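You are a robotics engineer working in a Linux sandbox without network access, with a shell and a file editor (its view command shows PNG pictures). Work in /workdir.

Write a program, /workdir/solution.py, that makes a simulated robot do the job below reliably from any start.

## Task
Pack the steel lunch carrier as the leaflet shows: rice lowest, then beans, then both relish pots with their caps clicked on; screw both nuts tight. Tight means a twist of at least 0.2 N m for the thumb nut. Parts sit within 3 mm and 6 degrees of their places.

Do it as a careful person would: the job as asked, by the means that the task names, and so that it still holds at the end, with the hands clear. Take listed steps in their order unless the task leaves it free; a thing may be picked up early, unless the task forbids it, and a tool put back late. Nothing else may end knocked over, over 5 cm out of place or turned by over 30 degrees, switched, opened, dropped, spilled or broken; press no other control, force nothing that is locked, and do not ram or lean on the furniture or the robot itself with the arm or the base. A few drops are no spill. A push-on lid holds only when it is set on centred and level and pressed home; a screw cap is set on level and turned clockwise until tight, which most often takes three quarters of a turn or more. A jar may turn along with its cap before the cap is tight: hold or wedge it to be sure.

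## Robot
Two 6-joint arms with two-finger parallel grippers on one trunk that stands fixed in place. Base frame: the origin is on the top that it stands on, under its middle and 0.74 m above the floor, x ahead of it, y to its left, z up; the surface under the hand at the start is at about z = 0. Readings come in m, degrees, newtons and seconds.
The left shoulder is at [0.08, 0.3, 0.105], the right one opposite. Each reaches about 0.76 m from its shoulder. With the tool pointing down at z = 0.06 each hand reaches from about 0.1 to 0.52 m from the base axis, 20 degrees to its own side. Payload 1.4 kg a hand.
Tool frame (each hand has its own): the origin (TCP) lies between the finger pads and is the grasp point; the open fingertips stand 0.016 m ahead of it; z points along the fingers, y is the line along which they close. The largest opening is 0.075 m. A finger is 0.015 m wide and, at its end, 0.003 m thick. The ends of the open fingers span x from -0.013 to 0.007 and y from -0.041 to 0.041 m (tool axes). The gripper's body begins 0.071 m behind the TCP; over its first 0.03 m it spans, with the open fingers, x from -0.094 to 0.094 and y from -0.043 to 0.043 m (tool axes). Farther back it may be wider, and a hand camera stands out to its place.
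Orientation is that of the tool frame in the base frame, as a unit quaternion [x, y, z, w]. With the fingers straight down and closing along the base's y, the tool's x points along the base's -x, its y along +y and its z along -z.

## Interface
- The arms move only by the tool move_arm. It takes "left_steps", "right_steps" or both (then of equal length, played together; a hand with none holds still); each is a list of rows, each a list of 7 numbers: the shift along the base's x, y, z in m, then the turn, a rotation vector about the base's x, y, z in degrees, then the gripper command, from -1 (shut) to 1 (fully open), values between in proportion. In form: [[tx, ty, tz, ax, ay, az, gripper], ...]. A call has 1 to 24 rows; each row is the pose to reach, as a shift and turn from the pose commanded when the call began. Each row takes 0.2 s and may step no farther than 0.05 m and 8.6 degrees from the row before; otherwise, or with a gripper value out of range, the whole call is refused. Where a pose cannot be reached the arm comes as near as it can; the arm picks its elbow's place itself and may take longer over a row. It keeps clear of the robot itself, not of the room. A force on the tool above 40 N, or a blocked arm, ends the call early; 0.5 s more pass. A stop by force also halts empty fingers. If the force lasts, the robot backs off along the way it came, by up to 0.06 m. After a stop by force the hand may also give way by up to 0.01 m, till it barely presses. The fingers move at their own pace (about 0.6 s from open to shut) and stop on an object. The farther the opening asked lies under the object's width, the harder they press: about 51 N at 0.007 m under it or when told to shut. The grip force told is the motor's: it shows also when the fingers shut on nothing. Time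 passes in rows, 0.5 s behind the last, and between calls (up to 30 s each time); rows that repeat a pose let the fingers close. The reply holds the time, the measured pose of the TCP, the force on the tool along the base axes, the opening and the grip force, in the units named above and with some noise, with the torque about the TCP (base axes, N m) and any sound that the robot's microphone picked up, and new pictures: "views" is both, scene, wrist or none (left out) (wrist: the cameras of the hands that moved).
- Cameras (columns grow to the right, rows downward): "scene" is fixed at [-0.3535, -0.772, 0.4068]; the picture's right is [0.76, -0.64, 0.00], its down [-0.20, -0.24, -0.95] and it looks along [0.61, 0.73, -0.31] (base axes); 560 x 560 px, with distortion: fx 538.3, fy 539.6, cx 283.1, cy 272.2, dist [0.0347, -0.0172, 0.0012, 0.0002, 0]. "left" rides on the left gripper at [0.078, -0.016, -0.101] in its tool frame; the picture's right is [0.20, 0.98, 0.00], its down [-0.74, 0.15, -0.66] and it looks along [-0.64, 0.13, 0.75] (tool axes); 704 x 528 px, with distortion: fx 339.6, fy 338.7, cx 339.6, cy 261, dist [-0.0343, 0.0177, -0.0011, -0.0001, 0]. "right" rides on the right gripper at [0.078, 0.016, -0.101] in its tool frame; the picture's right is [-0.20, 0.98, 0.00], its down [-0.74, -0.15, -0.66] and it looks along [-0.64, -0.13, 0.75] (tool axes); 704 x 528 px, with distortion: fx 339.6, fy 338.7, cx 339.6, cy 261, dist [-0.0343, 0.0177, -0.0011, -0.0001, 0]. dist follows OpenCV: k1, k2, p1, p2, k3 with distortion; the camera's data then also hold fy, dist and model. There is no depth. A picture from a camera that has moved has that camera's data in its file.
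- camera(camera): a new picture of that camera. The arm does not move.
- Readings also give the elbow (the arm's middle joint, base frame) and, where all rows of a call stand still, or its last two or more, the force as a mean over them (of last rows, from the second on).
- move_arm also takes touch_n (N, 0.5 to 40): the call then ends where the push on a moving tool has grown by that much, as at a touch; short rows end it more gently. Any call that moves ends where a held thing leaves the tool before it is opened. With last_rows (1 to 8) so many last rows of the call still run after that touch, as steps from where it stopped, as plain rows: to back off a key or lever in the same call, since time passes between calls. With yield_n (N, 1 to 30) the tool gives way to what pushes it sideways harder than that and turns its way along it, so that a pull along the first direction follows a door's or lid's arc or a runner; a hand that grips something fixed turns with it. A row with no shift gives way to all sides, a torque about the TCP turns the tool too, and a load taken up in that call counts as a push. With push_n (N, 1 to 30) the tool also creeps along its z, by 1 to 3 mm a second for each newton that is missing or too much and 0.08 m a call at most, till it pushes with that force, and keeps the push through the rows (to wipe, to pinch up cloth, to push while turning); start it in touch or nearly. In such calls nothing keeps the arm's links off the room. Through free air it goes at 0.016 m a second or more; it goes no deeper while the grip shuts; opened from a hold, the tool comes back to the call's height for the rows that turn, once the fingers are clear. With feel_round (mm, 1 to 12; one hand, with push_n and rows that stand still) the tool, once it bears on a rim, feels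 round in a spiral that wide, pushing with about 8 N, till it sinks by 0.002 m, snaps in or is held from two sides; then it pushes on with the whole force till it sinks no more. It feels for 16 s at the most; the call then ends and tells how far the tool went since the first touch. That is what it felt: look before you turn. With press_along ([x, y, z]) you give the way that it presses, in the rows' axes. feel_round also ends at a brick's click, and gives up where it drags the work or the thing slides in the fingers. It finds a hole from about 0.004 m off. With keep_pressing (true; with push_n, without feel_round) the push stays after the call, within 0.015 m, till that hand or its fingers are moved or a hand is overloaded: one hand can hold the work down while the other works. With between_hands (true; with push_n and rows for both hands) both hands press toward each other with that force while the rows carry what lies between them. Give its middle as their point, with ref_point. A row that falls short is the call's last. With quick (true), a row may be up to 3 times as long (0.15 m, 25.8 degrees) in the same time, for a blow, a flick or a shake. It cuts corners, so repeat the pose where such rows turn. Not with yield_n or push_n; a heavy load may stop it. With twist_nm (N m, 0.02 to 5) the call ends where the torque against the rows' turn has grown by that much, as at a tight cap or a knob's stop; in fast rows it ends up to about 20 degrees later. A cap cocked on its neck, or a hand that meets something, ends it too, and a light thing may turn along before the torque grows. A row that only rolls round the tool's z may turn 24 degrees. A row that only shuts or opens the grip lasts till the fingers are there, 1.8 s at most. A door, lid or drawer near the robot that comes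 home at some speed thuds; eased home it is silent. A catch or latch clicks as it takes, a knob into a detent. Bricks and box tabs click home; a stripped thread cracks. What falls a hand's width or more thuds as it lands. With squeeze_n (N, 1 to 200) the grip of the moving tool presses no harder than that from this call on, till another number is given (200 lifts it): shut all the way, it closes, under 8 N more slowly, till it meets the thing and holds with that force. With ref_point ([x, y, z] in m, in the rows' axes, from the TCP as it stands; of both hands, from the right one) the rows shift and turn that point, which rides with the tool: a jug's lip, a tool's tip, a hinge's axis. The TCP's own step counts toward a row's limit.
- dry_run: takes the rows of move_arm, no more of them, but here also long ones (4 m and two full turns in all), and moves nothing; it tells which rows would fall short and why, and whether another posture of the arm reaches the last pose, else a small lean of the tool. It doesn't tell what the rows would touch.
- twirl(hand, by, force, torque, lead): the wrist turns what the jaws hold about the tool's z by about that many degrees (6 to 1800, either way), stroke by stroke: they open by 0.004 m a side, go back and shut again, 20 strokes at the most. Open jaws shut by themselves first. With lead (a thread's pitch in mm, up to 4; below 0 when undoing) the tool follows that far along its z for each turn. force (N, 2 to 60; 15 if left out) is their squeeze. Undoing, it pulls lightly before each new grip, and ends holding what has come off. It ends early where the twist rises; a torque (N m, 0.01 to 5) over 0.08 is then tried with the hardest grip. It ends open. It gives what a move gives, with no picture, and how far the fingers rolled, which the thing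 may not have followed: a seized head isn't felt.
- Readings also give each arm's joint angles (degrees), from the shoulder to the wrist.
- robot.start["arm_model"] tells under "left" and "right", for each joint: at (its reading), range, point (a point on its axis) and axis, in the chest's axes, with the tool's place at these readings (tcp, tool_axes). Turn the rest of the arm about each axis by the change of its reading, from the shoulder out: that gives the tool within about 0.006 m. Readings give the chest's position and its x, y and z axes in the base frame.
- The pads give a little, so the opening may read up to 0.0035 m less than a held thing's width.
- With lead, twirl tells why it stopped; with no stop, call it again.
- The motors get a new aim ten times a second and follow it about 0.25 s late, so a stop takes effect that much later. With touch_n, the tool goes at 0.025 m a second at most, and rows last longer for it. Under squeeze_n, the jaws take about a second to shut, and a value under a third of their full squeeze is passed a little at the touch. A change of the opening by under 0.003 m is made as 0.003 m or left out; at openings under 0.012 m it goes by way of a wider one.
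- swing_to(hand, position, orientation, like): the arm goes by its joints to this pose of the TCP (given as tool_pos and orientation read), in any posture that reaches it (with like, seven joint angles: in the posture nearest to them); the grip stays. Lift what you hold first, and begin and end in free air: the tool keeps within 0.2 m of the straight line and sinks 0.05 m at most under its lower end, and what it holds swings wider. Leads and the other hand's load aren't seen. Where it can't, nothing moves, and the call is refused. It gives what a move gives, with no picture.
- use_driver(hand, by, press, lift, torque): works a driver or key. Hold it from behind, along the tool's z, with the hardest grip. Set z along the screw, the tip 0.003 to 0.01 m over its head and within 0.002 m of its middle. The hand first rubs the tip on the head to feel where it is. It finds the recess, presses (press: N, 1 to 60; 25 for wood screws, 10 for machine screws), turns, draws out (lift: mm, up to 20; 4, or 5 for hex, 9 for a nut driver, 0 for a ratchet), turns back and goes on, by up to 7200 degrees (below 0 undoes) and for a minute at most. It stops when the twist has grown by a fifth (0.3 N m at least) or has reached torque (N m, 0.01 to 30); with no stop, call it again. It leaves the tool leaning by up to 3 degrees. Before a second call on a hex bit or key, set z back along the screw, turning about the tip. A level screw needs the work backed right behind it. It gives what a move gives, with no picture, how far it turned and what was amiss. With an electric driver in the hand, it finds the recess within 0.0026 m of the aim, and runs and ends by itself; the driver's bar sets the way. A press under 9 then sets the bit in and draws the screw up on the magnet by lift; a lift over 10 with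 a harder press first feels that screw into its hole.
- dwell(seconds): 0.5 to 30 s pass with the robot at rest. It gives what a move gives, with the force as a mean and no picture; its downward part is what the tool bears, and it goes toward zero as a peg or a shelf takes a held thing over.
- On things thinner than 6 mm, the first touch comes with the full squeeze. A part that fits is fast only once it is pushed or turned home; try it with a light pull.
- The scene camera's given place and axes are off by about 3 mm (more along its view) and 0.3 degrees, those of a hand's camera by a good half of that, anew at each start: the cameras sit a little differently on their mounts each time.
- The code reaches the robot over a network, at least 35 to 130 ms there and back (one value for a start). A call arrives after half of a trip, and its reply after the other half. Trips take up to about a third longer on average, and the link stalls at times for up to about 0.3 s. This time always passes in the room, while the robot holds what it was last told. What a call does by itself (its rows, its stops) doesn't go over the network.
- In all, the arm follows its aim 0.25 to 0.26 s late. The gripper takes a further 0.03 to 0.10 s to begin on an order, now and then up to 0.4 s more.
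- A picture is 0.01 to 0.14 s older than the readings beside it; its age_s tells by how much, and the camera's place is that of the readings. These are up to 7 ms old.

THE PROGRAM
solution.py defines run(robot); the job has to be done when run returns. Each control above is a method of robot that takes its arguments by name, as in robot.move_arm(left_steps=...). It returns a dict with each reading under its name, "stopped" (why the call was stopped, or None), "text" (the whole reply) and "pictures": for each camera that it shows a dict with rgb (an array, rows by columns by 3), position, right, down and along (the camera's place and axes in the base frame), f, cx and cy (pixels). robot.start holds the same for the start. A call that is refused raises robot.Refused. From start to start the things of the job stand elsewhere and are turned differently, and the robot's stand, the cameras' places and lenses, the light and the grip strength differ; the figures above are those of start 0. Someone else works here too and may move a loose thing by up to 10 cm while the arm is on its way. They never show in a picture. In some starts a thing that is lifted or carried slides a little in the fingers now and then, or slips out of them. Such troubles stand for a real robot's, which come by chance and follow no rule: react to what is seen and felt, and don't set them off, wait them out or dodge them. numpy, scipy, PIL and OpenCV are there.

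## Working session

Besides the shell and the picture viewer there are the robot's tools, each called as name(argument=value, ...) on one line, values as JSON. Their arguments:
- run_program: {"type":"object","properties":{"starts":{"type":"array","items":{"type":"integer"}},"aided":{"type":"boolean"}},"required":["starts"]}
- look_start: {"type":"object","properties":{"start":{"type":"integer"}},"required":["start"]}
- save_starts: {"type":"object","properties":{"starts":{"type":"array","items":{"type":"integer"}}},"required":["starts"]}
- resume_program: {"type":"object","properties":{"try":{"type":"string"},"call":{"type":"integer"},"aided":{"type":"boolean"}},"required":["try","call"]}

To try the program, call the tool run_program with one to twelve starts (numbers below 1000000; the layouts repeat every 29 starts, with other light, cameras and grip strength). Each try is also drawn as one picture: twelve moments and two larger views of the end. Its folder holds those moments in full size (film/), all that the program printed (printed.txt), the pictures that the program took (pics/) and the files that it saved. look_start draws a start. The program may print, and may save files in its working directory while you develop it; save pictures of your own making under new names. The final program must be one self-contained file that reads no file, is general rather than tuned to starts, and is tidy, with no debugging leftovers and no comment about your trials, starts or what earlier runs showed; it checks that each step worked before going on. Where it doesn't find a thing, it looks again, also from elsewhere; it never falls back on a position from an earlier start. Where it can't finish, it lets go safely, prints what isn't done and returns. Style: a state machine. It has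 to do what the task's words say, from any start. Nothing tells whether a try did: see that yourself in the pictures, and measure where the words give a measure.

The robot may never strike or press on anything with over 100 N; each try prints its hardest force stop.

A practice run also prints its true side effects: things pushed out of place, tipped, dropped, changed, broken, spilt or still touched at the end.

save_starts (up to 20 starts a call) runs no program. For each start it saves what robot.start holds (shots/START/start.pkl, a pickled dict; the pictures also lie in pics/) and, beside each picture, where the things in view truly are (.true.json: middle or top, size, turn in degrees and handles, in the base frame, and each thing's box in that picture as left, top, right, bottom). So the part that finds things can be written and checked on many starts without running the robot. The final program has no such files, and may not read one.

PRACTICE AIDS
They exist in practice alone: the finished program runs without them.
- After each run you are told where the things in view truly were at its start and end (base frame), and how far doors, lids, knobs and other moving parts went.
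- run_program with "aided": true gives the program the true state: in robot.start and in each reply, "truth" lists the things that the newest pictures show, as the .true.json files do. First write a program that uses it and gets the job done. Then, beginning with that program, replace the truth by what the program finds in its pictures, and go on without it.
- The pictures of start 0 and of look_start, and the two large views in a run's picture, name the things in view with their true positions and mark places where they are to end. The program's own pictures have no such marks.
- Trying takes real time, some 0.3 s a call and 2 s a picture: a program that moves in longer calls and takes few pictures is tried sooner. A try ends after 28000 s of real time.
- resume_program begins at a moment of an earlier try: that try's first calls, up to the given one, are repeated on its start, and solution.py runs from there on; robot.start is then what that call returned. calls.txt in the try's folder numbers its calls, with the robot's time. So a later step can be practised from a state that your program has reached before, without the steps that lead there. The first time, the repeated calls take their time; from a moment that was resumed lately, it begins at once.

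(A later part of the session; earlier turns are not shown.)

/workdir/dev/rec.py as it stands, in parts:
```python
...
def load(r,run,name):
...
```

run_program(starts=[0,7,12,20], aided=true)

```text
start 0: the program ran to its end; ended at 514 s after 297 calls; force stops 0; side effects: none; picture: runs/034_start0/film.png
truly, at the start (base frame, m): lunch carrier frame middle [0.213, -0.079, 0.084], turned -82.0 degrees; rice tin middle [0.205, 0.314, 0.031], turned 0.0 degrees; dished tin lid middle [0.363, 0.444, 0.015], turned 180.0 degrees; bean tin middle [0.205, 0.184, 0.031], turned 0.0 degrees; dished tin lid middle [0.363, 0.314, 0.015], turned 180.0 degrees; relish tin middle [0.205, 0.444, 0.031], turned 0.0 degrees; dished tin lid middle [0.363, 0.184, 0.015], turned 180.0 degrees; relish pot middle [0.154, -0.249, 0.02], turned -178.0 degrees; relish pot middle [0.156, -0.317, 0.02], turned -178.0 degrees; carrying bar middle [0.286, -0.29, 0.032], turned -88.0 degrees; red lunch spoon middle [0.318, -0.379, 0.078], turned -88.0 degrees; blue lunch fork middle [0.32, -0.429, 0.077], turned -88.0 degrees; relish pot cap middle [0.222, -0.247, 0.013], turned -178.0 degrees; thumb nut middle [0.16, -0.424, 0.016], turned -178.0 degrees; relish pot cap middle [0.224, -0.315, 0.013], turned -178.0 degrees; thumb nut middle [0.228, -0.422, 0.016], turned -178.0 degrees
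truly, at the end (base frame, m): lunch carrier frame middle [0.213, -0.079, 0.084], turned -82.0 degrees; rice tin middle [0.199, -0.08, 0.029], turned -82.0 degrees; dished tin lid middle [0.363, 0.444, 0.015], turned -180.0 degrees; bean tin middle [0.199, -0.081, 0.077], turned -82.0 degrees; dished tin lid middle [0.199, -0.079, 0.048], turned 162.0 degrees; relish tin middle [0.199, -0.081, 0.125], turned -82.0 degrees; dished tin lid middle [0.199, -0.082, 0.096], turned 170.0 degrees; carrying bar middle [0.286, -0.29, 0.032], turned -88.0 degrees; red lunch spoon middle [0.318, -0.379, 0.078], turned -88.0 degrees; blue lunch fork middle [0.32, -0.429, 0.077], turned -88.0 degrees; thumb nut middle [0.16, -0.424, 0.016], turned -178.0 degrees; thumb nut middle [0.228, -0.422, 0.016], turned -178.0 degrees; large green board middle [0.275, 0.314, 0.004], turned -90.0 degrees; small green board middle [0.242, -0.337, 0.019], turned -88.0 degrees; green checked napkin middle [0.552, 0.398, 0.02], its own corners [[0.562, 0.414, 0.001], [0.458, 0.465, 0.001], [0.479, 0.312, 0.001], [0.632, 0.33, 0.011]], 27% lying open; lunch carrier leaflet middle [0.535, -0.076, 0.133], turned -90.0 degrees
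left relish pot: the right arm was stopped on its way
cap of the right relish pot: the cap does not sit in its place
cap of the right relish pot: the cap of the right relish pot cannot be gripped
cap of the right relish pot: the cap of the right relish pot cannot be gripped
cap of the right relish pot: the cap of the right relish pot cannot be gripped
cap of the right relish pot: the cap of the right relish pot cannot be gripped
cap of the right relish pot: the cap of the right relish pot cannot be gripped
cap of the right relish pot: the cap of the right relish pot cannot be gripped
cap of the right relish pot: the cap of the right relish pot cannot be gripped
cap of the right relish pot: the cap of the right relish pot cannot be gripped
cap of the right relish pot: the cap of the right relish pot cannot be gripped
cap of the right relish pot: the cap of the right relish pot cannot be gripped
Not done: cap of the right relish pot, lid of the relish tin, carrying bar, left thumb nut, right thumb nut, tightening of the right thumb nut, tightening of the left thumb nut, second tightening of the right thumb nut, second tightening of the left thumb nut, spoon, fork

start 7: the program ran to its end; ended at 182 s after 93 calls; force stops 0; side effects: none; picture: runs/034_start7/film.png
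truly, at the start (base frame, m): lunch carrier frame middle [0.261, -0.083, 0.084], turned -95.0 degrees; rice tin middle [0.255, 0.314, 0.031], turned 0.0 degrees; dished tin lid middle [0.413, 0.444, 0.015], turned 180.0 degrees; bean tin middle [0.255, 0.184, 0.031], turned 0.0 degrees; dished tin lid middle [0.413, 0.314, 0.015], turned 180.0 degrees; relish tin middle [0.255, 0.444, 0.031], turned 0.0 degrees; dished tin lid middle [0.413, 0.184, 0.015], turned 180.0 degrees; relish pot middle [0.21, -0.289, 0.02], turned 180.0 degrees; carrying bar middle [0.34, -0.266, 0.032], turned -90.0 degrees; red lunch spoon middle [0.37, -0.356, 0.078], turned -90.0 degrees; blue lunch fork middle [0.37, -0.406, 0.077], turned -90.0 degrees; relish pot cap middle [0.278, -0.221, 0.013], turned 180.0 degrees; thumb nut middle [0.21, -0.396, 0.016], turned 180.0 degrees; relish pot cap middle [0.278, -0.289, 0.013], turned 180.0 degrees; thumb nut middle [0.278, -0.396, 0.016], turned 180.0 degrees; large green board middle [0.325, 0.314, 0.004], turned -90.0 degrees
truly, at the end (base frame, m): lunch carrier frame middle [0.261, -0.083, 0.084], turned -95.0 degrees; rice tin middle [0.247, -0.081, 0.029], turned -95.0 degrees; dished tin lid middle [0.413, 0.444, 0.015], turned 180.0 degrees; bean tin middle [0.255, 0.184, 0.031], turned 0.0 degrees; dished tin lid middle [0.413, 0.314, 0.015], turned 180.0 degrees; relish tin middle [0.255, 0.444, 0.031], turned 0.0 degrees; dished tin lid middle [0.413, 0.184, 0.015], turned 180.0 degrees; relish pot middle [0.21, -0.221, 0.02], turned 180.0 degrees; relish pot middle [0.21, -0.289, 0.02], turned 180.0 degrees; carrying bar middle [0.34, -0.266, 0.032], turned -90.0 degrees; red lunch spoon middle [0.37, -0.356,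 0.078], turned -90.0 degrees; blue lunch fork middle [0.37, -0.406, 0.077], turned -90.0 degrees; relish pot cap middle [0.278, -0.221, 0.013], turned 180.0 degrees; thumb nut middle [0.21, -0.396, 0.016], turned 180.0 degrees; relish pot cap middle [0.278, -0.289, 0.013], turned 180.0 degrees; thumb nut middle [0.278, -0.396, 0.016], turned 180.0 degrees
rice tin: the rice tin is not in the fingers
rice tin: the rice tin was not found
Not done: rice tin, lid of the rice tin, bean tin, lid of the bean tin, relish tin, left relish pot, right relish pot, cap of the left relish pot, cap of the right relish pot, lid of the relish tin, carrying bar, left thumb nut, right thumb nut, tightening of the right thumb nut, tightening of the left thumb nut, second tightening of the right thumb nut, second tightening of the left thumb nut, spoon, fork

start 12: the program ran to its end; ended at 570 s after 380 calls; force stops 0; side effects: none; picture: runs/034_start12/film.png
truly, at the start (base frame, m): lunch carrier frame middle [0.214, -0.079, 0.084], turned -89.0 degrees; rice tin middle [0.205, 0.314, 0.031], turned 0.0 degrees; dished tin lid middle [0.363, 0.444, 0.015], turned 180.0 degrees; bean tin middle [0.205, 0.184, 0.031], turned 0.0 degrees; dished tin lid middle [0.363, 0.314, 0.015], turned 180.0 degrees; relish tin middle [0.205, 0.444, 0.031], turned 0.0 degrees; dished tin lid middle [0.363, 0.184, 0.015], turned 180.0 degrees; relish pot middle [0.16, -0.221, 0.02], turned 180.0 degrees; relish pot middle [0.16, -0.289, 0.02], turned 180.0 degrees; carrying bar middle [0.29, -0.266, 0.032], turned -90.0 degrees; red lunch spoon middle [0.32, -0.356, 0.078], turned -90.0 degrees; blue lunch fork middle [0.32, -0.406, 0.077], turned -90.0 degrees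; relish pot cap middle [0.228, -0.221, 0.013], turned 180.0 degrees; thumb nut middle [0.16, -0.396, 0.016], turned 180.0 degrees; relish pot cap middle [0.228, -0.289, 0.013], turned 180.0 degrees; thumb nut middle [0.228, -0.396, 0.016], turned 180.0 degrees
truly, at the end (base frame, m): lunch carrier frame middle [0.214, -0.079, 0.084], turned -89.0 degrees; rice tin middle [0.199, -0.078, 0.029], turned -89.0 degrees; dished tin lid middle [0.363, 0.444, 0.015], turned 180.0 degrees; bean tin middle [0.199, -0.079, 0.077], turned -89.0 degrees; dished tin lid middle [0.198, -0.08, 0.048], turned 161.0 degrees; relish tin middle [0.198, -0.078, 0.125], turned -89.0 degrees; dished tin lid middle [0.199, -0.08, 0.096], turned 162.0 degrees; relish pot middle [0.198, -0.055, 0.117], turned -142.0 degrees; relish pot middle [0.156, -0.288, 0.02], turned -169.0 degrees; carrying bar middle [0.29, -0.266, 0.032], turned -90.0 degrees; red lunch spoon middle [0.32, -0.356, 0.078], turned -90.0 degrees; blue lunch fork middle [0.32, -0.406, 0.077], turned -90.0 degrees; relish pot cap middle [0.228, -0.221, 0.013], turned 180.0 degrees; thumb nut middle [0.16, -0.396, 0.016], turned 180.0 degrees; relish pot cap middle [0.228, -0.289, 0.013], turned 180.0 degrees; thumb nut middle [0.283, -0.403, 0.016], turned 180.0 degrees
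rice tin: the rice tin does not go in
right relish pot: the right arm has no free way there
right relish pot: the right arm was stopped on its way
right relish pot: the right arm has no free way there
right relish pot: the right arm has no free way there
right relish pot: the right arm has no free way there
right relish pot: the right arm has no free way there
right relish pot: the right arm has no free way there
right relish pot: the right arm has no free way there
right relish pot: the right arm has no free way there
right relish pot: the right arm was stopped on its way
right relish pot: the right arm has no free way there
right relish pot: the right arm has no free way there
Not done: right relish pot, cap of the left relish pot, cap of the right relish pot, lid of the relish tin, carrying bar, left thumb nut, right thumb nut, tightening of the right thumb nut, tightening of the left thumb nut, second tightening of the right thumb nut, second tightening of the left thumb nut, spoon, fork

start 20: the program ran to its end; ended at 724 s after 471 calls; force stops 0; side effects: none; picture: runs/034_start20/film.png
truly, at the start (base frame, m): lunch carrier frame middle [0.269, -0.086, 0.084], turned -91.0 degrees; rice tin middle [0.205, 0.314, 0.031], turned 0.0 degrees; dished tin lid middle [0.363, 0.444, 0.015], turned 180.0 degrees; bean tin middle [0.205, 0.184, 0.031], turned 0.0 degrees; dished tin lid middle [0.363, 0.314, 0.015], turned 180.0 degrees; relish tin middle [0.205, 0.444, 0.031], turned 0.0 degrees; dished tin lid middle [0.363, 0.184, 0.015], turned 180.0 degrees; relish pot middle [0.163, -0.305, 0.02], turned -175.0 degrees; carrying bar middle [0.29, -0.272, 0.032], turned -85.0 degrees; red lunch spoon middle [0.328, -0.359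, 0.078], turned -85.0 degrees; blue lunch fork middle [0.332, -0.409, 0.077], turned -85.0 degrees; relish pot cap middle [0.225, -0.232, 0.013], turned -175.0 degrees; thumb nut middle [0.171, -0.412, 0.016], turned -175.0 degrees; relish pot cap middle [0.23, -0.3, 0.013], turned -175.0 degrees; thumb nut middle [0.239, -0.406, 0.016], turned -175.0 degrees; large green board middle [0.275, 0.314, 0.004], turned -90.0 degrees
truly, at the end (base frame, m): lunch carrier frame middle [0.269, -0.086, 0.084], turned -91.0 degrees; rice tin middle [0.254, -0.085, 0.029], turned -91.0 degrees; dished tin lid middle [0.256, -0.085, 0.144], turned 97.0 degrees; bean tin middle [0.255, -0.086, 0.077], turned -91.0 degrees; dished tin lid middle [0.255, -0.085, 0.048], turned 160.0 degrees; relish tin middle [0.255, -0.085, 0.125], turned -91.0 degrees; dished tin lid middle [0.256, -0.085, 0.096], turned 159.0 degrees; carrying bar middle [0.291, -0.273, 0.032], turned -87.0 degrees; red lunch spoon middle [0.328, -0.359, 0.078], turned -85.0 degrees; blue lunch fork middle [0.332, -0.409, 0.077], turned -85.0 degrees; thumb nut middle [0.171, -0.412, 0.016], turned -175.0 degrees; thumb nut middle [0.239, -0.406, 0.016], turned -175.0 degrees; large green board middle [0.275, 0.314, 0.004], turned -90.0 degrees; small green board middle [0.249, -0.32, 0.019], turned -85.0 degrees; green checked napkin middle [0.552, 0.398, 0.02], its own corners [[0.562, 0.414, 0.001], [0.458, 0.465, 0.001], [0.479, 0.312, 0.001], [0.632, 0.33, 0.011]], 27% lying open; lunch carrier leaflet middle [0.522, -0.111, 0.133], turned -88.0 degrees
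lid of the bean tin: the lid is not where it was
carrying bar: the carrying bar does not go in
carrying bar: the carrying bar does not go in
carrying bar: the carrying bar does not go in
carrying bar: the carrying bar does not go in
carrying bar: the carrying bar does not go in
carrying bar: the carrying bar does not go in
carrying bar: the carrying bar does not go in
carrying bar: the carrying bar does not go in
carrying bar: the carrying bar does not go in
carrying bar: the carrying bar does not go in
carrying bar: the carrying bar does not go in
Not done: carrying bar, left thumb nut, right thumb nut, tightening of the right thumb nut, tightening of the left thumb nut, second tightening of the right thumb nut, second tightening of the left thumb nut, spoon, fork
```

```bash
cd /workdir; cat > dev/lg.sh <<'E'
#!/bin/bash
# lg.sh run-glob from-regex [lines] [cols]
awk -v p="$2" '$0~p{f=1} f' /workdir/runs/$1/log.txt | grep -vE "^ *(twist|stroke) " | sed 's/  */ /g; s/\[ /[/g; s/np.float64//g; s/array//g; s/-0\. /0 /g; s/ n=[0-9]* on=.*//' | cut -c1-${4:-170} | head -${3:-60}
E
chmod +x dev/lg.sh; for s in 0 7 12 20; do grep clock runs/034_start$s/log.txt | tail -1; done; dev/lg.sh 034_start7 '===== rice' 50
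```

```text
clock 333.5 cpu 78.5 sim None
clock 100.65 cpu 38.5 sim None
clock 278.18 cpu 63.86 sim None
clock 375.2 cpu 84.75 sim None
===== rice tin
> start_over 32
> choose 33
 suited [(5.5, 34), (5.5, 34), (5.5, 40), (5.5, 40), (5.5, 40)]
 # 34 dry_run {'every row is in reach': ''}
 grasp rice tin 8.88 [224.42 322.05 8.06] pitch 34.0 yaw 12.11
> pick 34
 loose 0.9 [-1.31 -0.27 0.01 0 0. 0.01] [0.33 0.07 -1.26 -0.05 -0.24 -0.02]
 shut 1.5 56.7 [-0.15 0.59 0.26 0.31 -0.61 -0.18]
 load [0.97, 0.9] 2 [-0.98 -1.24 -0.28 -0.65 0.58 1.23] 1.5
> carry 42
 carry 8.47
 load [0.89, 0.84] 2 [-0.25 0.01 -0.26 0.1 0.37 0. ] 1.5
 carrier 0.77 121 [0.07 0.19 -0.03] [-0.31 -0.87 -1.13 0.11 0.4 0 ]
 carrier 0.65 120 [0.25 0.99 -0.05] [-0.04 -0.14 -1.03 0.13 0.42 -0.01]
 base [0. 0.02 0. 0 0 -0.02]
> line_up 45
 load [0.85, 0.79] 2 [-0.06 0.07 -0.04 0.06 0.11 0.09] 1.5
 carrier 0.69 147 [0.1 0.18 -0.04] [-0.46 -0.81 -0.81 0.19 0.36 0 ]
 carrier 0.59 147 [0.48 0.9 -0.06] [-0.07 -0.13 -0.76 0.2 0.37 -0.01]
 base [0.01 0.01 0. 0 0 -0.02]
 set [-0.24 0.15 0.58 0.48 0.09 0.39]
> lower 51
 down 123.0 [-0.04 -0.47 0.5 -0.31 -0.45 0.96] [0.2 -0.8 -2.8]
 down 103.0 [-0.58 -0.34 4.46 -0.86 -0.3 6.44] [0.1 0.2 -2.2]
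 # 54 move_arm stopped in row 4 (left hand): the held thing left the tool; the commanded pose is now the measured one
TROUBLE the rice tin is not in the fingers 54
> seek 54
TROUBLE the rice tin was not found 92
> give_up 92
> finish 92
> report 93
END ['rice tin', 'lid of the rice tin', 'bean tin', 'lid of the bean tin', 'relish tin', 'left relish pot', 'right relish pot', 'cap of the left relish pot', 'cap of the 
```

```bash
cd /workdir; cat > dev/calls.py <<'E'
import pickle,sys,glob,numpy as np
np.set_printoptions(precision=1,suppress=True,linewidth=200)
f=open(glob.glob('/workdir/runs/'+sys.argv[1])[0]+'/rec.pkl','rb'); R=[]
while True:
    try: R.append(pickle.load(f))
    except EOFError: break
side=sys.argv[2]; a,b=int(sys.argv[3]),int(sys.argv[4]); base=int(sys.argv[5]) if len(sys.argv)>5 else 0
for i in range(a,b+1):
    n,kw,d=R[i-base]
    rows=kw.get(side+'_steps'); o={k:v for k,v in kw.items() if 'steps' not in k}
    print(i,n,o,(len(rows),np.array(rows[-1])*[1e3,1e3,1e3,1,1,1,1]) if rows else '', *([np.array(d[side+'_tool_pos'])*1000,'F',np.array(d[side+'_contact_force']),'w',d[side+'_width'],np.array(d[side+'_joint angles'])] if side+'_width' in d else []),(d.get('stopped') or '')[:90],[k[:150] for k in d if 'reach' in k and 'every' not in k],d.get('heard',''))
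E
python3 dev/calls.py 034_start7 left 49 60 | sed 's/  */ /g; s/array//g'; ls runs/034_start7/film; grep -n "" runs/034_start7/calls.txt | sed -n '52,60p' | cut -c1-150
```

```text
49 move_arm {} (2, ([-5.1, -1.9, -7.8, -0.3, 0.1, -0.9, -1. ])) [174.9 -98.7 228.9] F [ 0.7 -1.6 -0.6] w 0.0015 [71.6 4. 0. 84.9 47.8 81.7 -9.3] [] 
50 move_arm {} (2, ([ 3.5, 0.8, -0.7, 0. , 0. , 0.3, -1. ])) [176.7 -98.2 228.8] F [-0.2 -1.6 -2.4] w 0.0015 [71.2 3.9 0. 85. 47.8 81.4 -9.6] [] 
51 move_arm {} (2, ([-2.4, -0.9, -0.5, 0.2, -0.1, 0.1, -1. ])) [175.2 -98.9 228.8] F [ 1.1 -2.2 -0.4] w 0.0015 [71.8 3.9 0. 85. 47.7 82.3 -9.2] [] 
52 move_arm {} (7, ([ 2.7, 0.3, -14.9, -0.3, 0.2, -0.3, -1. ])) [177.1 -98.8 213.7] F [ 0.2 -0.8 -2.8] w 0.0015 [71.1 3.2 0. 89.4 44. 81.2 -9.5] [] 
53 move_arm {} (5, ([ 0. , -1.2, -19.9, -0. , 0. , -0. , -1. ])) [176.2 -98.7 198.7] F [ 0.1 0.2 -2.2] w 0.0015 [71.2 2. 0. 94.5 39.5 81.1 -9.4] [] 
54 move_arm {} (9, ([ 0.1, -5.5, -98.2, 0.4, 0.2, -0.1, -1. ])) [ 178.2 -108. 169.1] F [1. 0.7 2.9] w 0.0 [ 71.4 1.7 0. 102.9 28.7 81.4 -9.7] stopped in row 4 (left hand): the held thing left the tool; the commanded pose is now the [] 
55 move_arm {} (2, ([ 0. , 0. , 0. , 0. , 0. , 0. , -0.5])) [ 178.5 -107.9 169.2] F [-0.5 0.3 1.4] w 0.0181 [ 71.4 1.7 0. 103. 28.7 81.3 -9.5] [] 
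56 move_arm {} (4, ([ 0.7, 1.2, 27.5, -0.3, 0.2, 0.4, -0.5])) [ 179.5 -107.1 194.6] F [ 0.4 0.2 -1.2] w 0.0181 [71.2 1.6 0. 97.4 34.1 81.2 -9.5] [] 
57 dwell {'seconds': 0.5} [ 179.5 -107.1 194.7] F [-0.1 1.5 0. ] w 0.0181 [71.2 1.6 0. 97.4 34.1 81.2 -9.5] [] 
58 camera {'camera': 'left'} [] 
59 move_arm {} (7, ([75.9, -6.2, -6.9, 23.7, 9. , 17.4, -0.5])) [ 254.8 -116.9 187.2] F [-3.7 8.2 -6.4] w 0.0181 [64.2 36.9 0. 41.3 78.7 87.4 -1.6] [] 
60 dwell {'seconds': 0.5} [ 256.2 -120.8 193.2] F [-1.2 2.5 -2.5] w 0.0181 [64.2 37.1 0. 39.7 78.5 87.5 -1.5] [] 
00_0s.png
01_17s.png
02_28s.png
03_38s.png
04_68s.png
05_84s.png
06_105s.png
07_117s.png
08_136s.png
09_155s.png
10_172s.png
11_182s.png
52:52 107.5 s move_arm
53:53 109.2 s move_arm
54:54 110.3 s move_arm
55:55 111.5 s move_arm
56:56 112.9 s move_arm
57:57 114.0 s dwell
58:58 114.1 s camera
59:59 117.0 s move_arm
60:60 118.0 s dwell
```

View /workdir/runs/034_start7/film.png

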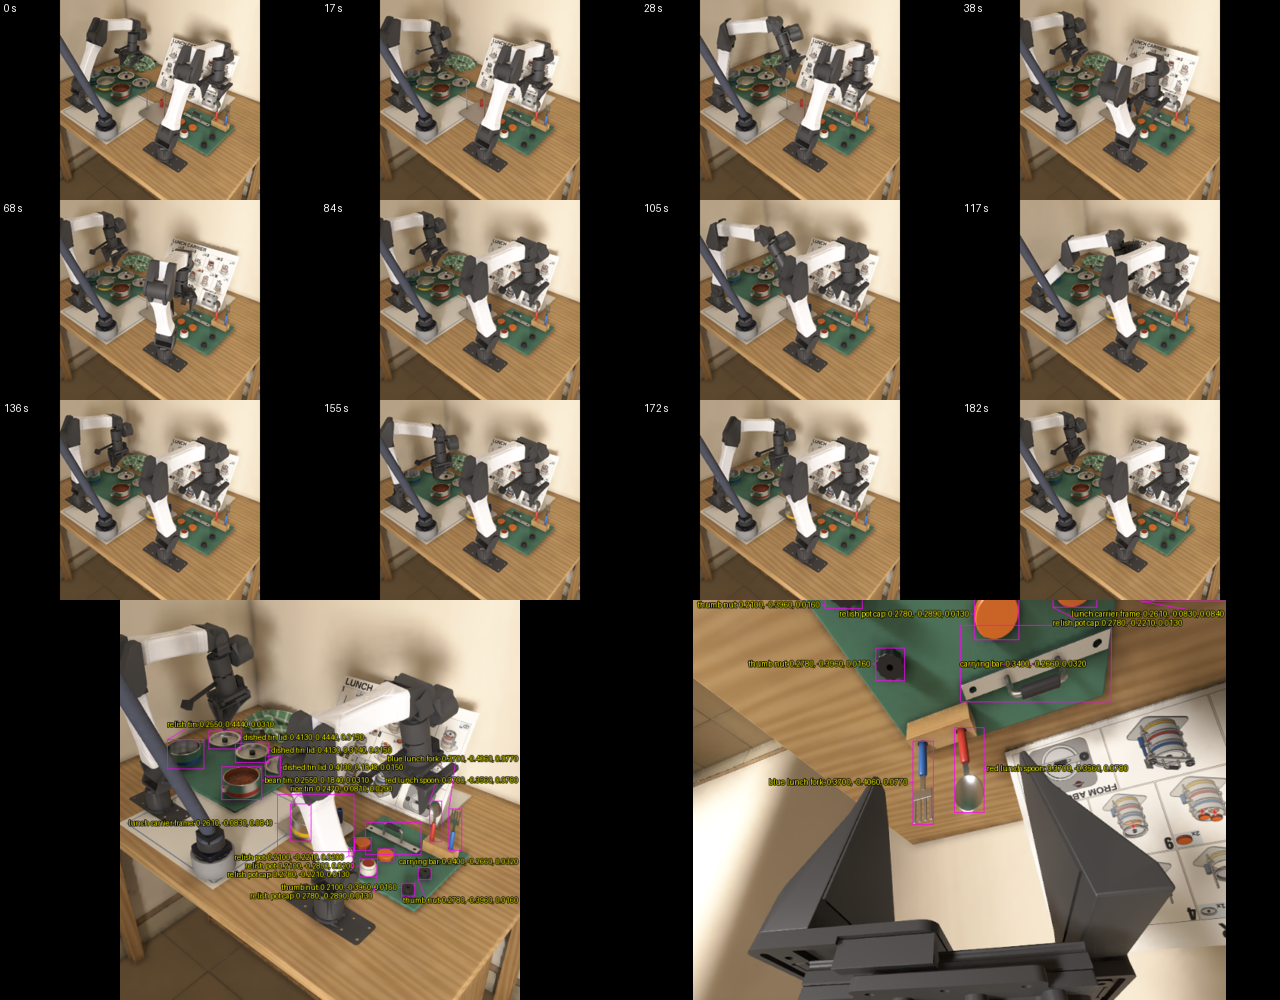

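```bash
cd /workdir; for s in 0 12 20; do echo "--- $s"; dev/lg.sh 034_start$s '===== rice' 400 | awk '/===== left relish/{exit} /=====|down|PLACED|TROUBLE|#.*stopped|push|shut|found/' | cut -c1-150; done
```

```text
--- 0
===== rice tin
 shut 1.4 51.4 [0.82 -0.15 0.42 0.19 -0.29 0.11]
 down 123.0 [0.38 0.83 0.39 0.32 0.83 -0.06] [1. -2.2 -0.3]
 down 103.0 [-0.04 0.1 0.84 0.15 0.13 0.8 ] [0.9 -1.8 -1.3]
 down 8 [0.61 -0.15 1.48 0.98 -0.1 1.81] [-2.3 6.7 -3.8]
 down 0 [0.09 -0.6 0.03 0.39 -0.56 0.53] [0.1 0.1 -0.1]
 PLACED rice tin [0.89, 0.77, 0.28] [-0.49 0.33 0.3 0.13 0.21 -0.16] ('TRUE', ([-1. , 0.1, 6. ]), 0, 0)
===== lid of the rice tin
 shut 16.4 51.7 [0.3 -0.09 1.2 -0.06 -0.22 -0.19]
 down 0 [-0.5 0.13 0.33] [-1.9 6.8 -1. ]
 PLACED lid of the rice tin [0.99, 0.87, 0.86] [0.21 0.99 0.03 -0.07 -0.17 0 ] ('TRUE', ([-1.9, 0.2, 41. ]), -116, 0)
===== bean tin
 shut 1.6 51.3 [-0.03 0.45 -0.28 0.12 0.35 0. ]
 down 75.0 [0.13 0.33 -0.24 0.46 0.38 -0.19] [0.3 -1.7 -1.6]
 down 55.0 [0.11 0.15 0.07 0.62 0.23 0.13] [0.3 -3. -0.8]
 down 8 [-0.76 -0.22 -0.68 -0.22 -0.14 -0.43] [-0.7 4.7 -4.9]
 down 0 [-0.4 -0.75 0.26 0.39 -0.63 1.25] [0.5 -0.2 -0.5]
 PLACED bean tin [0.83, 0.72, 0.21] [-0.23 -0.51 -0.46 0.42 0.66 -0.03] ('TRUE', ([0., -0., 54.]), 0, 0)
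===== lid of the bean tin
 shut 16.2 50.8 [0.13 -0.62 -0.55 -0.07 -0.04 -0.16]
 down 0 [0.2 -0.53 0.31] [0.5 -2.2 0. ]
 PLACED lid of the bean tin [0.97, 0.85, 0.85] [0.62 -0.7 -0.02 -0.09 0.04 0 ] ('TRUE', ([1. , -0.2, 89. ]), -108, 0)
===== relish tin
 shut 1.2 50.8 [0.21 0.3 0.59 -0.19 0.05 0.22]
 down 27.0 [0.29 -0.19 0.23 -0.02 -0.23 0.69] [2.5 -2.7 1. ]
 down 7.0 [-0.22 -0.12 0.34 -0.48 -0.16 1.02] [1.2 -2.1 0.3]
 down 8 [0.42 -0.12 1.76 0.29 -0.14 2.03] [-1. 2.4 -3.3]
 down 0 [0.22 -0.82 -0.06 0.09 -0.84 0.22] [1.5 -1.6 0.6]
 PLACED relish tin [0.72, 0.63, 0.56] [0.36 -0.67 -0.03 -1.06 -0.65 -0.18] ('TRUE', ([0., -0., 102.]), 0, 0)
--- 12
===== rice tin
 shut 1.4 56.8 [0.64 0.27 0.35 0.19 0.07 0.18]
 down 123.0 [-0.34 -1.5 6.68 -0.35 -1.49 8.15] [1.2 -5.4 3.4]
TROUBLE the rice tin does not go in 52
 down 123.0 [-0.31 -0.14 1.92 -0.36 -0.14 2.27] [-0.5 1.8 -3.3]
 down 103.0 [-0.02 0. 2.35 -0.03 0.01 3.26] [-1.2 0.1 -4.2]
 down 8 [0.42 0.06 3.01 0.68 0.07 3.91] [1. -1.6 -0.9]
 down 0 [0.3 -0.16 1.36 0.46 -0.16 2.43] [0.1 -0.2 -1.3]
 PLACED rice tin [0.87, 0.76, 0.21] [-0.6 0.04 0.35 0.03 0.11 -0.09] ('TRUE', ([-1.3, -0.9, 6. ]), 0, 0)
===== lid of the rice tin
 shut 16.5 57.4 [-0.26 0.13 -0.45 0.16 0 0.3 ]
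 down 0 [-1.05 -1.2 0.41] [1.2 -1.5 2.6]
 PLACED lid of the rice tin [0.96, 0.84, 0.84] [-0.19 -1.1 -0.01 -0.05 -0.05 0. ] ('TRUE', ([0.7, -1.9, 41. ]), -110, 0)
===== bean tin
 shut 1.4 57.0 [0.77 0.61 0.97 0.22 -0.22 -0.49]
 down 75.0 [0.02 -0.65 0.17 0.06 -0.65 0.5 ] [1.1 -2.1 -0.1]
 down 55.0 [0.37 -0.47 0.08 0.76 -0.47 0.25] [0.4 -2.9 -1.2]
 down 8 [-0.64 -1.03 0.23 -0.62 -1.03 0.95] [0.6 -1. -1.1]
 down 0 [-0.66 -0.87 -0.02 -0.99 -0.87 0.67] [0.8 -0.4 -2.4]
 PLACED bean tin [0.74, 0.64, 0.24] [-0.09 -0.42 -1.08 0.75 0.5 0.04] ('TRUE', ([-0.3, -0.9, 54. ]), 0, 0)
===== lid of the bean tin
 shut 16.2 57.3 [0.27 -0.03 -0.01 0.18 -0.19 0.03]
 down 0 [-0.02 -1.05 1.08] [0. -3. 1.4]
 PLACED lid of the bean tin [0.96, 0.84, 0.84] [-0.01 -0.67 0.16 -0.05 0.07 0 ] ('TRUE', ([0.7, -0.9, 89. ]), -109, 0)
===== relish tin
 shut 1.4 57.1 [0.23 -0.45 -1.07 -0.51 0 0.17]
 down 27.0 [-0.43 -0.96 -1.3 -0.16 -0.95 -2.17] [3.8 -7.1 4.1]
 down 7.0 [-0.43 -0.46 -1.91 -0.58 -0.46 -2.22] [2.2 -2.1 0. ]
 down 8 [-0.42 -0.34 -1.73 -0.59 -0.34 -1.8 ] [1. -1.4 0.6]
 down 0 [-0.6 -0.28 -0.29 -0.53 -0.27 0.07] [1.6 -1.7 1.5]
 PLACED relish tin [0.6, 0.57, 0.42] [-1.29 -1.89 -1.54 0.27 1.24 -0.01] ('TRUE', ([-0.3, -1.9, 102. ]), 0, 0)
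--- 20
===== rice tin
 shut 1.5 54.8 [0.25 0.84 0.33 0.08 -0.2 0.22]
 down 123.0 [-0.13 -0.03 -0.23 0.14 -0.03 -0.49] [-2.6 4.7 -6.6]
 down 103.0 [0.37 -0.22 -0.35 1. -0.23 -0.95] [1.4 -1.9 -1.8]
 down 8 [-0.59 0.48 2.26 0. 0.47 2.18] [-0.4 0. -1.2]
 down 0 [-0.52 -0.73 0.33 -0.12 -0.74 0.75] [0.3 0.9 0.5]
 PLACED rice tin [0.92, 0.8, 0.23] [-0.64 0.27 0.29 0.14 0.18 -0.16] ('TRUE', ([-0.7, -0.9, 6. ]), 0, 0)
===== lid of the rice tin
 shut 16.4 55.0 [-0.32 0.59 -0.23 0.2 0 -0.15]
 down 0 [0.08 -0.13 0.8 ] [1.7 -2.8 1.4]
 PLACED lid of the rice tin [1.0, 0.88, 0.88] [0.72 0.43 -0.01 -0.12 -0.13 0. ] ('TRUE', ([-0.8, 0.1, 41. ]), -109, 0)
===== bean tin
 shut 1.5 55.1 [-0.22 0.56 -0.4 0.04 0.14 -0.11]
 down 75.0 [0.17 -0.45 -0.35 -0.06 -0.44 -0.47] [0.7 -1.7 -2.2]
 down 55.0 [0.19 -0.61 0.43 0 -0.6 0.46] [0.3 -2.4 -2. ]
 down 8 [-0.1 -0.86 -0.48 -0.43 -0.85 0.09] [0.2 -1.4 -2.2]
 down 0 [-0.41 -0.42 0.34 0.11 -0.43 0.85] [1.3 -1.6 -0.8]
 PLACED bean tin [0.82, 0.71, 0.21] [0.01 -0.15 -0.39 0.52 0.48 0.03] ('TRUE', ([0.2, 0.1, 54. ]), 0, 0)
===== lid of the bean tin
TROUBLE the lid is not where it was 117
 found lid 0 8.0 [306.02 206.65 8.26] -25.45 0.99
 shut 16.1 55.2 [-0.21 0.44 -0.78 0.2 0.02 0.12]
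 down 0 [-0.2 -0.3 0.55] [-2.2 3.2 -0.7]
 PLACED lid of the bean tin [0.98, 0.87, 0.86] [0.93 0.19 -0.04 -0.03 0.02 0 ] ('TRUE', ([-0.8, 0.1, 89. ]), -110, 0)
===== relish tin
 shut 1.5 54.7 [0.06 0.59 -0.31 -0.15 -0.14 -0.08]
 down 27.0 [-0.49 -0.31 0.14 -0.89 -0.3 -0.13] [0.2 -1.6 -0.7]
 down 7.0 [0.31 -0.32 -0.26 0.12 -0.31 -0.49] [1.5 -2.4 -0.5]
 down 8 [0.3 -0.31 0.04 0.18 -0.31 -0.19] [-0.5 -0.6 -2.6]
 down 0 [0.38 -0.82 -0.07 0.11 -0.81 -0.13] [1.7 -2.4 2.2]
 PLACED relish tin [0.84, 0.7, 0.76] [0.04 0.02 0.57 0.61 0.08 -0.08] ('TRUE', ([-0.8, 0.1, 102. ]), 0, 0)
```

```bash
cd /workdir; ls runs/034_start7/pics | grep png | tr '\n' ' '; ls runs/034_start7/*.jpg; python3 - <<'E'
import cv2,glob,numpy as np,os
f=sorted(glob.glob('/workdir/runs/034_start7/pics/*left.png'),key=lambda p:int(os.path.basename(p).split('_')[0]))
print([os.path.basename(x) for x in f])
E
python3 dev/calls.py 034_start12 left 47 66 | sed 's/  */ /g; s/array//g' | grep move_arm
```

```text
000_left.png 000_right.png 000_scene.png 003_left.png 007_left.png 011_left.png 015_left.png 019_left.png 026_right.png 030_right.png 034_right.png 037_right.png 041_right.png 047_left.png 053_left.png 057_left.png 060_left.png 072_left.png 076_left.png 079_left.png 083_left.png 088_left.png 092_left.png 095_left.png 099_left.png 103_left.png 106_left.png 110_left.png 113_left.png runs/034_start7/p37.jpg
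runs/034_start7/p45.jpg
runs/034_start7/p48.jpg
['000_left.png', '003_left.png', '007_left.png', '011_left.png', '015_left.png', '019_left.png', '047_left.png', '053_left.png', '057_left.png', '060_left.png', '072_left.png', '076_left.png', '079_left.png', '083_left.png', '088_left.png', '092_left.png', '095_left.png', '099_left.png', '103_left.png', '106_left.png', '110_left.png', '113_left.png']
48 move_arm {} (3, ([ 8.5, 1.2, -29.3, 0. , -1.3, 0.8, -1. ])) [151.8 -85.6 215.4] F [-1.4 -2.9 0.3] w 0.0014 [77.3 5.3 0. 83.2 54.7 90.6 -3.3] [] 
51 move_arm {} (2, ([-1.2, -3.4, -9.1, 0.3, 0.2, 0.4, -1. ])) [150.7 -87.9 209.1] F [ 0.1 -1.2 -1.2] w 0.0014 [77.6 5.3 0. 84.8 53.1 90.9 -3. ] [] 
52 move_arm {} (7, ([ 1.1, 0.3, -13.2, -0.4, 0.2, 0. , -1. ])) [151.8 -88.9 200. ] F [ 1.2 -5.4 3.4] w 0.0014 [77.4 4.7 0. 87.8 50.2 90.9 -3. ] [] 
53 move_arm {} (4, ([-1.6, -0.7, 20.4, -0.2, -0.1, -0.1, -1. ])) [151.9 -89.3 217.5] F [-0.2 -6. 1.5] w 0.0014 [77.3 5.3 0. 83.1 53.9 90.5 -3. ] [] 
54 move_arm {} (3, ([ 1.2, 3.1, 31.1, 0.6, 0.3, -0.4, -1. ])) [152.9 -88.6 250.5] F [-1. 0.3 -2.5] w 0.0014 [77. 8.1 0. 72. 62.4 90.1 -3.6] [] 
57 move_arm {} (4, ([ -3.7, 0.2, -32.8, 0.5, -0.2, 0.2, -1. ])) [149. -89.7 212.8] F [ 1. -1.9 -1.1] w 0.0014 [77.8 6.6 0. 82.1 55.3 90.8 -2.8] [] 
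60 move_arm {} (2, ([ 4.1, 1.7, -3.9, -0.6, -0.3, 0.3, -1. ])) [151.2 -87. 209. ] F [-0.9 -1.3 -1.5] w 0.0014 [77.4 5.4 0. 84.6 53.5 90.8 -2.9] [] 
61 move_arm {} (2, ([-1.1, -1.8, -2. , 0.2, 0.1, 0. , -1. ])) [150.6 -87.7 207.6] F [-0.3 -1.5 -2.5] w 0.0014 [77.5 5.4 0. 84.9 53. 90.8 -2.8] [] 
62 move_arm {} (2, ([-0.8, 0.3, 1.2, 0.1, 0.1, -0.4, -1. ])) [150.7 -87.7 207.7] F [ 0. -0.9 -1.8] w 0.0014 [77.5 5.3 0. 84.9 53. 90.8 -2.9] [] 
63 move_arm {} (2, ([ 1. , -0. , 0.8, -0. , -0.2, 0.4, -1. ])) [150.9 -87.5 207.7] F [-0.8 -0.4 -3.7] w 0.0014 [77.4 5.4 0. 84.9 53.1 90.8 -2.9] [] 
64 move_arm {} (2, ([ 0.4, -0.3, 0.9, -0. , -0.2, -0.2, -1. ])) [151.4 -87.8 210.3] F [-0.7 1.6 -3.9] w 0.0014 [77.6 5.4 0. 84.3 53.4 91.3 -3. ] [] 
65 move_arm {} (7, ([ -2.4, -1.2, -15.4, -0.6, 0.6, -0.1, -1. ])) [150.2 -88.4 194.9] F [-0.5 1.8 -3.3] w 0.0014 [77.5 4.7 0. 88.7 49.8 90.7 -2.9] [] 
66 move_arm {} (5, ([ -0.7, -1.2, -19.9, 0. , -0. , -0.1, -1. ])) [150.8 -88.4 175.6] F [-1.2 0.1 -4.2] w 0.0014 [77.4 3.9 0. 94.2 44.9 90.7 -2.9] [] 
```

```bash
cd /workdir; python3 - <<'E'
import cv2,numpy as np
a=cv2.imread('runs/034_start7/p48.jpg'); b=cv2.resize(cv2.imread('runs/034_start7/pics/072_left.png')[::-1,::-1],None,fx=1.5,fy=1.5); c=cv2.imread('runs/034_start12/p50.jpg'); d=cv2.imread('runs/034_start12/p59.jpg')
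cv2.imwrite('/tmp/m.png',cv2.resize(np.vstack([np.hstack([a,b]),np.hstack([c,d])]),None,fx=.8,fy=.8,interpolation=cv2.INTER_AREA))
E
dev/lg.sh 034_start12 '===== rice' 42 | tail -36
```

```text
> pick 34
 loose 0.92 [-0.17 -0.03 0. 0. 0. -0.02] [0.04 0.01 -0.14 -0.03 -0.39 0 ]
 shut 1.4 56.8 [0.64 0.27 0.35 0.19 0.07 0.18]
 load [0.94, 0.88] 2 [-0.23 -2.27 -1.79 -1.18 0.17 0.53] 1.4
> carry 44
 carry 8.0
 load [0.84, 0.83] 2 [-0.29 -0.08 -0.21 0.01 0.4 -0.11] 1.4
 carrier 0.74 102 [-0.03 0.19 -0.04] [0.12 -0.87 -0.65 -0.13 0.11 0.04]
 carrier 0.61 103 [-0.42 1.05 -0.15] [0.06 -0.15 -0.5 -0.1 0.17 0 ]
 base [0.01 0.06 0. 0 0 -0.04]
> line_up 47
 load [0.83, 0.77] 2 [0.03 0.01 -0.06 0.04 0.02 0.03] 1.4
 carrier 0.68 135 [0.03 -0.02 0.13] [-0.13 0.09 -0.39 -0.16 0.26 -0.29]
 carrier 0.54 137 [0.49 0.5 0.53] [-0.07 -0.07 -0.28 -0.1 0.25 -0.01]
 base [-0.03 0.02 0. 0 0. 0.04]
 set [-0.36 -0.14 0.47 -0.3 -0.14 0.8 ]
> lower 51
 down 123.0 [-0.34 -1.5 6.68 -0.35 -1.49 8.15] [1.2 -5.4 3.4]
TROUBLE the rice tin does not go in 52
> back_off 52
> carry 53
 carry 8.78
 load [0.89, 0.83] 2 [-0.03 -0.11 0.06 -0.08 0.02 -0.12] 1.4
 carrier 0.75 78 [-0.02 0.01 -0.01] [0.11 -0.05 -0.29 -0.23 0.15 0.04]
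 carrier 0.63 77 [-0.14 0.58 -0.26] [0.02 -0.08 -0.26 -0.16 0.15 0 ]
 base [0. 0.02 0. 0. 0 -0.01]
> line_up 56
 load [0.81, 0.75] 2 [0.04 0.02 -0.04 0.03 -0.04 0.03] 1.4
 carrier 0.65 129 [-0.07 -0.05 0.06] [0.34 0.24 -0.41 -0.11 0.21 -0.09]
 carrier 0.52 130 [-0.44 0.1 0.26] [0.06 -0.01 -0.3 -0.06 0.24 0. ]
 base [-0.04 0.03 0. 0 0 0.03]
 set [1.16 0.3 1.99 1.13 0.3 1.89]
> lower 64
 down 123.0 [-0.31 -0.14 1.92 -0.36 -0.14 2.27] [-0.5 1.8 -3.3]
 down 103.0 [-0.02 0. 2.35 -0.03 0.01 3.26] [-1.2 0.1 -4.2]
 down 8 [0.42 0.06 3.01 0.68 0.07 3.91] [1. -1.6 -0.9]
```

View /tmp/m.png

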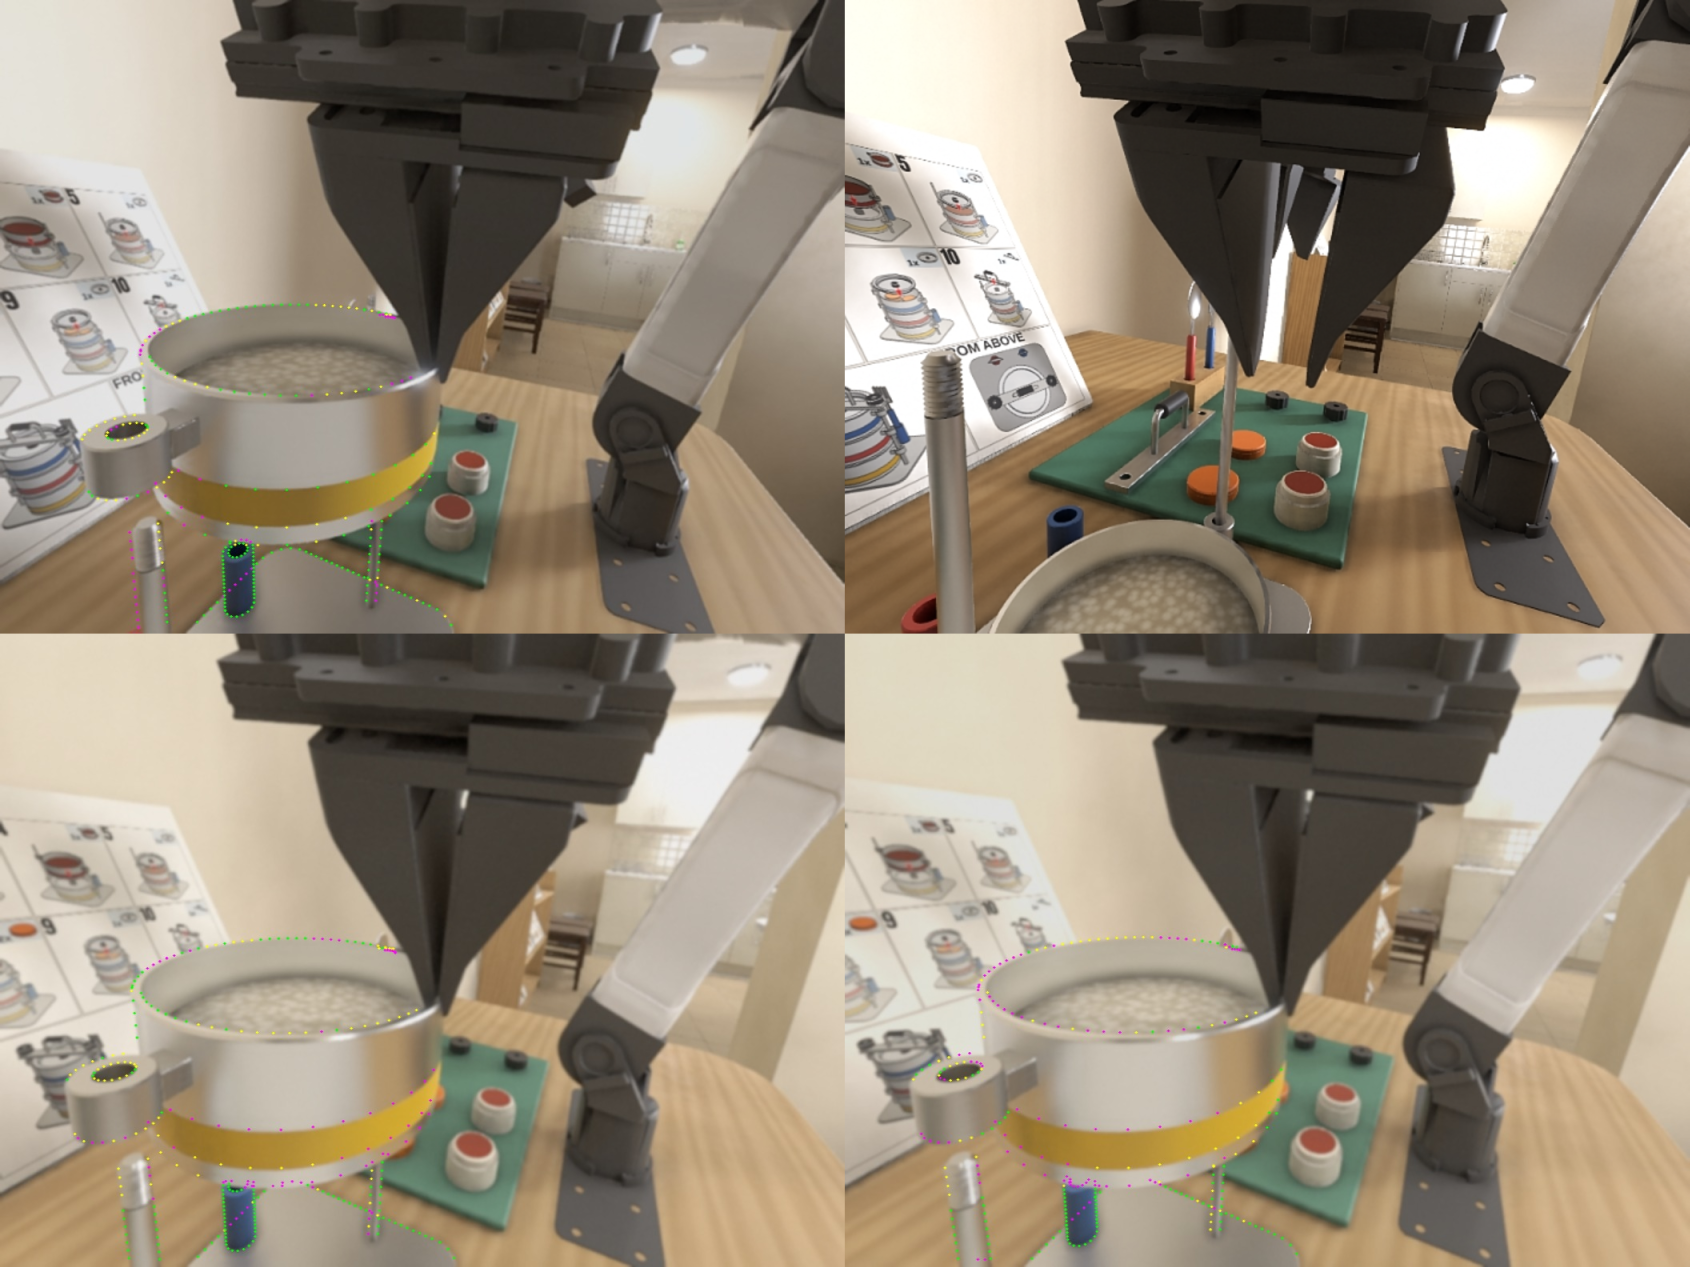

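```bash
cd /workdir; dev/lg.sh 034_start0 '===== left relish' 120 200| grep -vE "^> |base|carrier|every row" | head -75
```

```text
===== left relish pot
 suited [(5.5, 40), ((5.3), 35), ((3.5), 30), ((1.6), 0), ((-1.5), 5)]
 grasp relish pot 8.9 [157.71 -247.98 7.97] pitch 0.0 yaw -5.28
 spot 17 3 8.78 [240. -370. 8.]
 loose 0.87 [-0.85 -0.01 0 0 0 0.07] [0.21 0. 0.22 0.01 -0.01 0. ]
 shut 36.4 24.2 [0.03 -0.23 -0.36 -0.19 0.45 0.03]
 load [0.73, 0.67] 2 [0.06 -0.5 -0.04 -0.19 -0.42 0. ] 36.4
 suited [(5.5, 40), ((5.3), 35), ((3.5), 30), ((1.6), 0), ((-1.5), 5)]
 grasp relish pot 8.94 [239.96 -369.89 8. ] pitch 40.0 yaw -29.7
 # 183 move_arm {'right hand out of reach, approached as far as the arm can': "row 13 (row 13: the arm would meet the robot's body; short by 0.004 m and 6.0 degrees)"}
TROUBLE the right arm was stopped on its way 183
 suited [(5.5, 40), ((5.3), 35), ((3.5), 30), ((1.6), 0), ((-1.5), 5)]
 grasp relish pot 8.9 [239.96 -369.89 8. ] pitch 40.0 yaw -37.7
 loose 0.7 [0. -0.44 0 0. 0. -0.06] [0 0.11 0.43 -0.25 -0.2 0.01]
 shut 36.2 23.4 [0.46 0.32 0.38 -0.05 -0.38 -0.07]
 load [0.42, 0.39] 11 [-0.29 -0.49 0.52 0.05 0.24 -0.28] 36.2
 carry 7.65
 load [0.55, 0.48] 11 [0.05 0.04 -0.07 0.01 0 -0.03] 36.2
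 set [-0.86 -0.1 -1.48]
 down 0 [0.27 1.49 0.71] [0.6 0.5 3.2]
 PLACED left relish pot [0.78, 0.65, 0.22] [1.25 0.84 0.17 -0.55 0.08 0 ] ('TRUE', ([-23. , 1.2, 105. ]), -28, 0)
== state s6 at call 209
clock 277.97 cpu 69.39 sim None
===== right relish pot
 suited [((3.2), 5), ((2.4), 0), ((-4.8), 30), ((-5.0), 35), ((-5.0), 40)]
 grasp relish pot 8.89 [159.87 -315.87 7.99] pitch 5.0 yaw -39.05
 loose 0.83 [-0.45 -0.28 0 0 0 0.25] [0.11 0.07 0.13 0.01 0.05 0. ]
 shut 36.8 23.8 [0.11 -0.4 0.47 -0.02 -0.38 -0.27]
 load [0.72, 0.67] 2 [-0.23 -0.39 0.4 -0.36 -0.22 -0.02] 36.8
 carry 3.69
 load [0.7, 0.64] 2 [0.09 -0.01 -0.16 -0.08 -0.09 -0.08] 36.8
 set [-0.01 -0.05 -0.05]
 down 0 [-0.18 -0.59 -0.94] [1.1 2. 3. ]
 PLACED right relish pot [0.82, 0.7, 0.71] [-0.35 -0.97 -0.47 -0.14 0. 0. ] ('TRUE', ([23.2, -0.3, 105. ]), 37, 0)
== state s7 at call 235
clock 300.07 cpu 73.78 sim None
===== cap of the left relish pot
 suited [(5.5, 32), ((4.2), 26), ((-2.4), 3), ((-3.3), 8)]
 grasp cap 8.89 [227.73 -313.73 8.01] pitch 32.0 yaw -25.28
 loose 1.0 [-1.93 0.59 0. 0 0 -0.13] [0.48 -0.15 -0.08 0.05 0.06 0.01]
 shut 37.2 16.7 [0.97 0.38 0.68 -0.12 -0.09 0.07]
 load [0.81, 0.75] 2 [-0.36 -0.31 0.05 -0.01 -0.21 -0.16] 37.2
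 carry 7.39
 load [1.06, 1.0] 2 [0.02 -0.08 0.11 0.36 -0.26 0.03] 37.2
 set [-0.55 0.08 0.04]
 push [-0.23 0.86 3.07] [-0.2 -1.2 3.2]
 push [-0.2 -0.1 2.72] [0. -0.1 3.6]
 down 0 [0.85 -1.81 1.26] [-0.6 1.2 6.3]
 press 12 [1.63 -2.58 0.28] [-0.9 -0.3 9.5] 36.8
 press 15 [2.06 -3.64 -0.57] [0. 0.5 15.3] 36.8
 press 18 [2.62 -4.64 -3. ] [-0.5 0. 16.9] 36.8
 # 259 move_arm {'heard': 'snap'}
 press 21 [2.78 -5.31 -5.84] [0.5 0.4 19.5] 36.8
 PLACED cap of the left relish pot [0.76, 0.68, 0.45] [0.02 0.86 0.48 0.33 -0.02 0 ] ('TRUE', ([-23. , 1.2, 123. ]), 24, 0)
== state s8 at call 266
clock 333.5 cpu 78.5 sim None
===== cap of the right relish pot
 suited [((4.1), 8), ((1.3), 3), ((-1.1), 26), ((-3.0), 32)]
 # 267 dry_run {'right hand would fall short': "row 4 (row 4: the arm would meet the robot's body; short by 0.014 m and 5.0 degrees; no clear posture reaches the last pose from here; it does with the 
 grasp cap 8.98 [225.59 -245.76 8.02] pitch 8.0 yaw 12.45
 loose 1.0 [-1.52 0.12 0. 0. 0 -0.18] [0.38 -0.03 -0.33 -0.03 -0.01 0. ]
 shut 36.8 18.1 [0.44 -0.31 -0.3 -0.3 -0.16 0.08]
 load [1.02, 0.96] 2 [-0.13 -0.42 -0.05 -0.01 0.1 -0.03] 36.8
```

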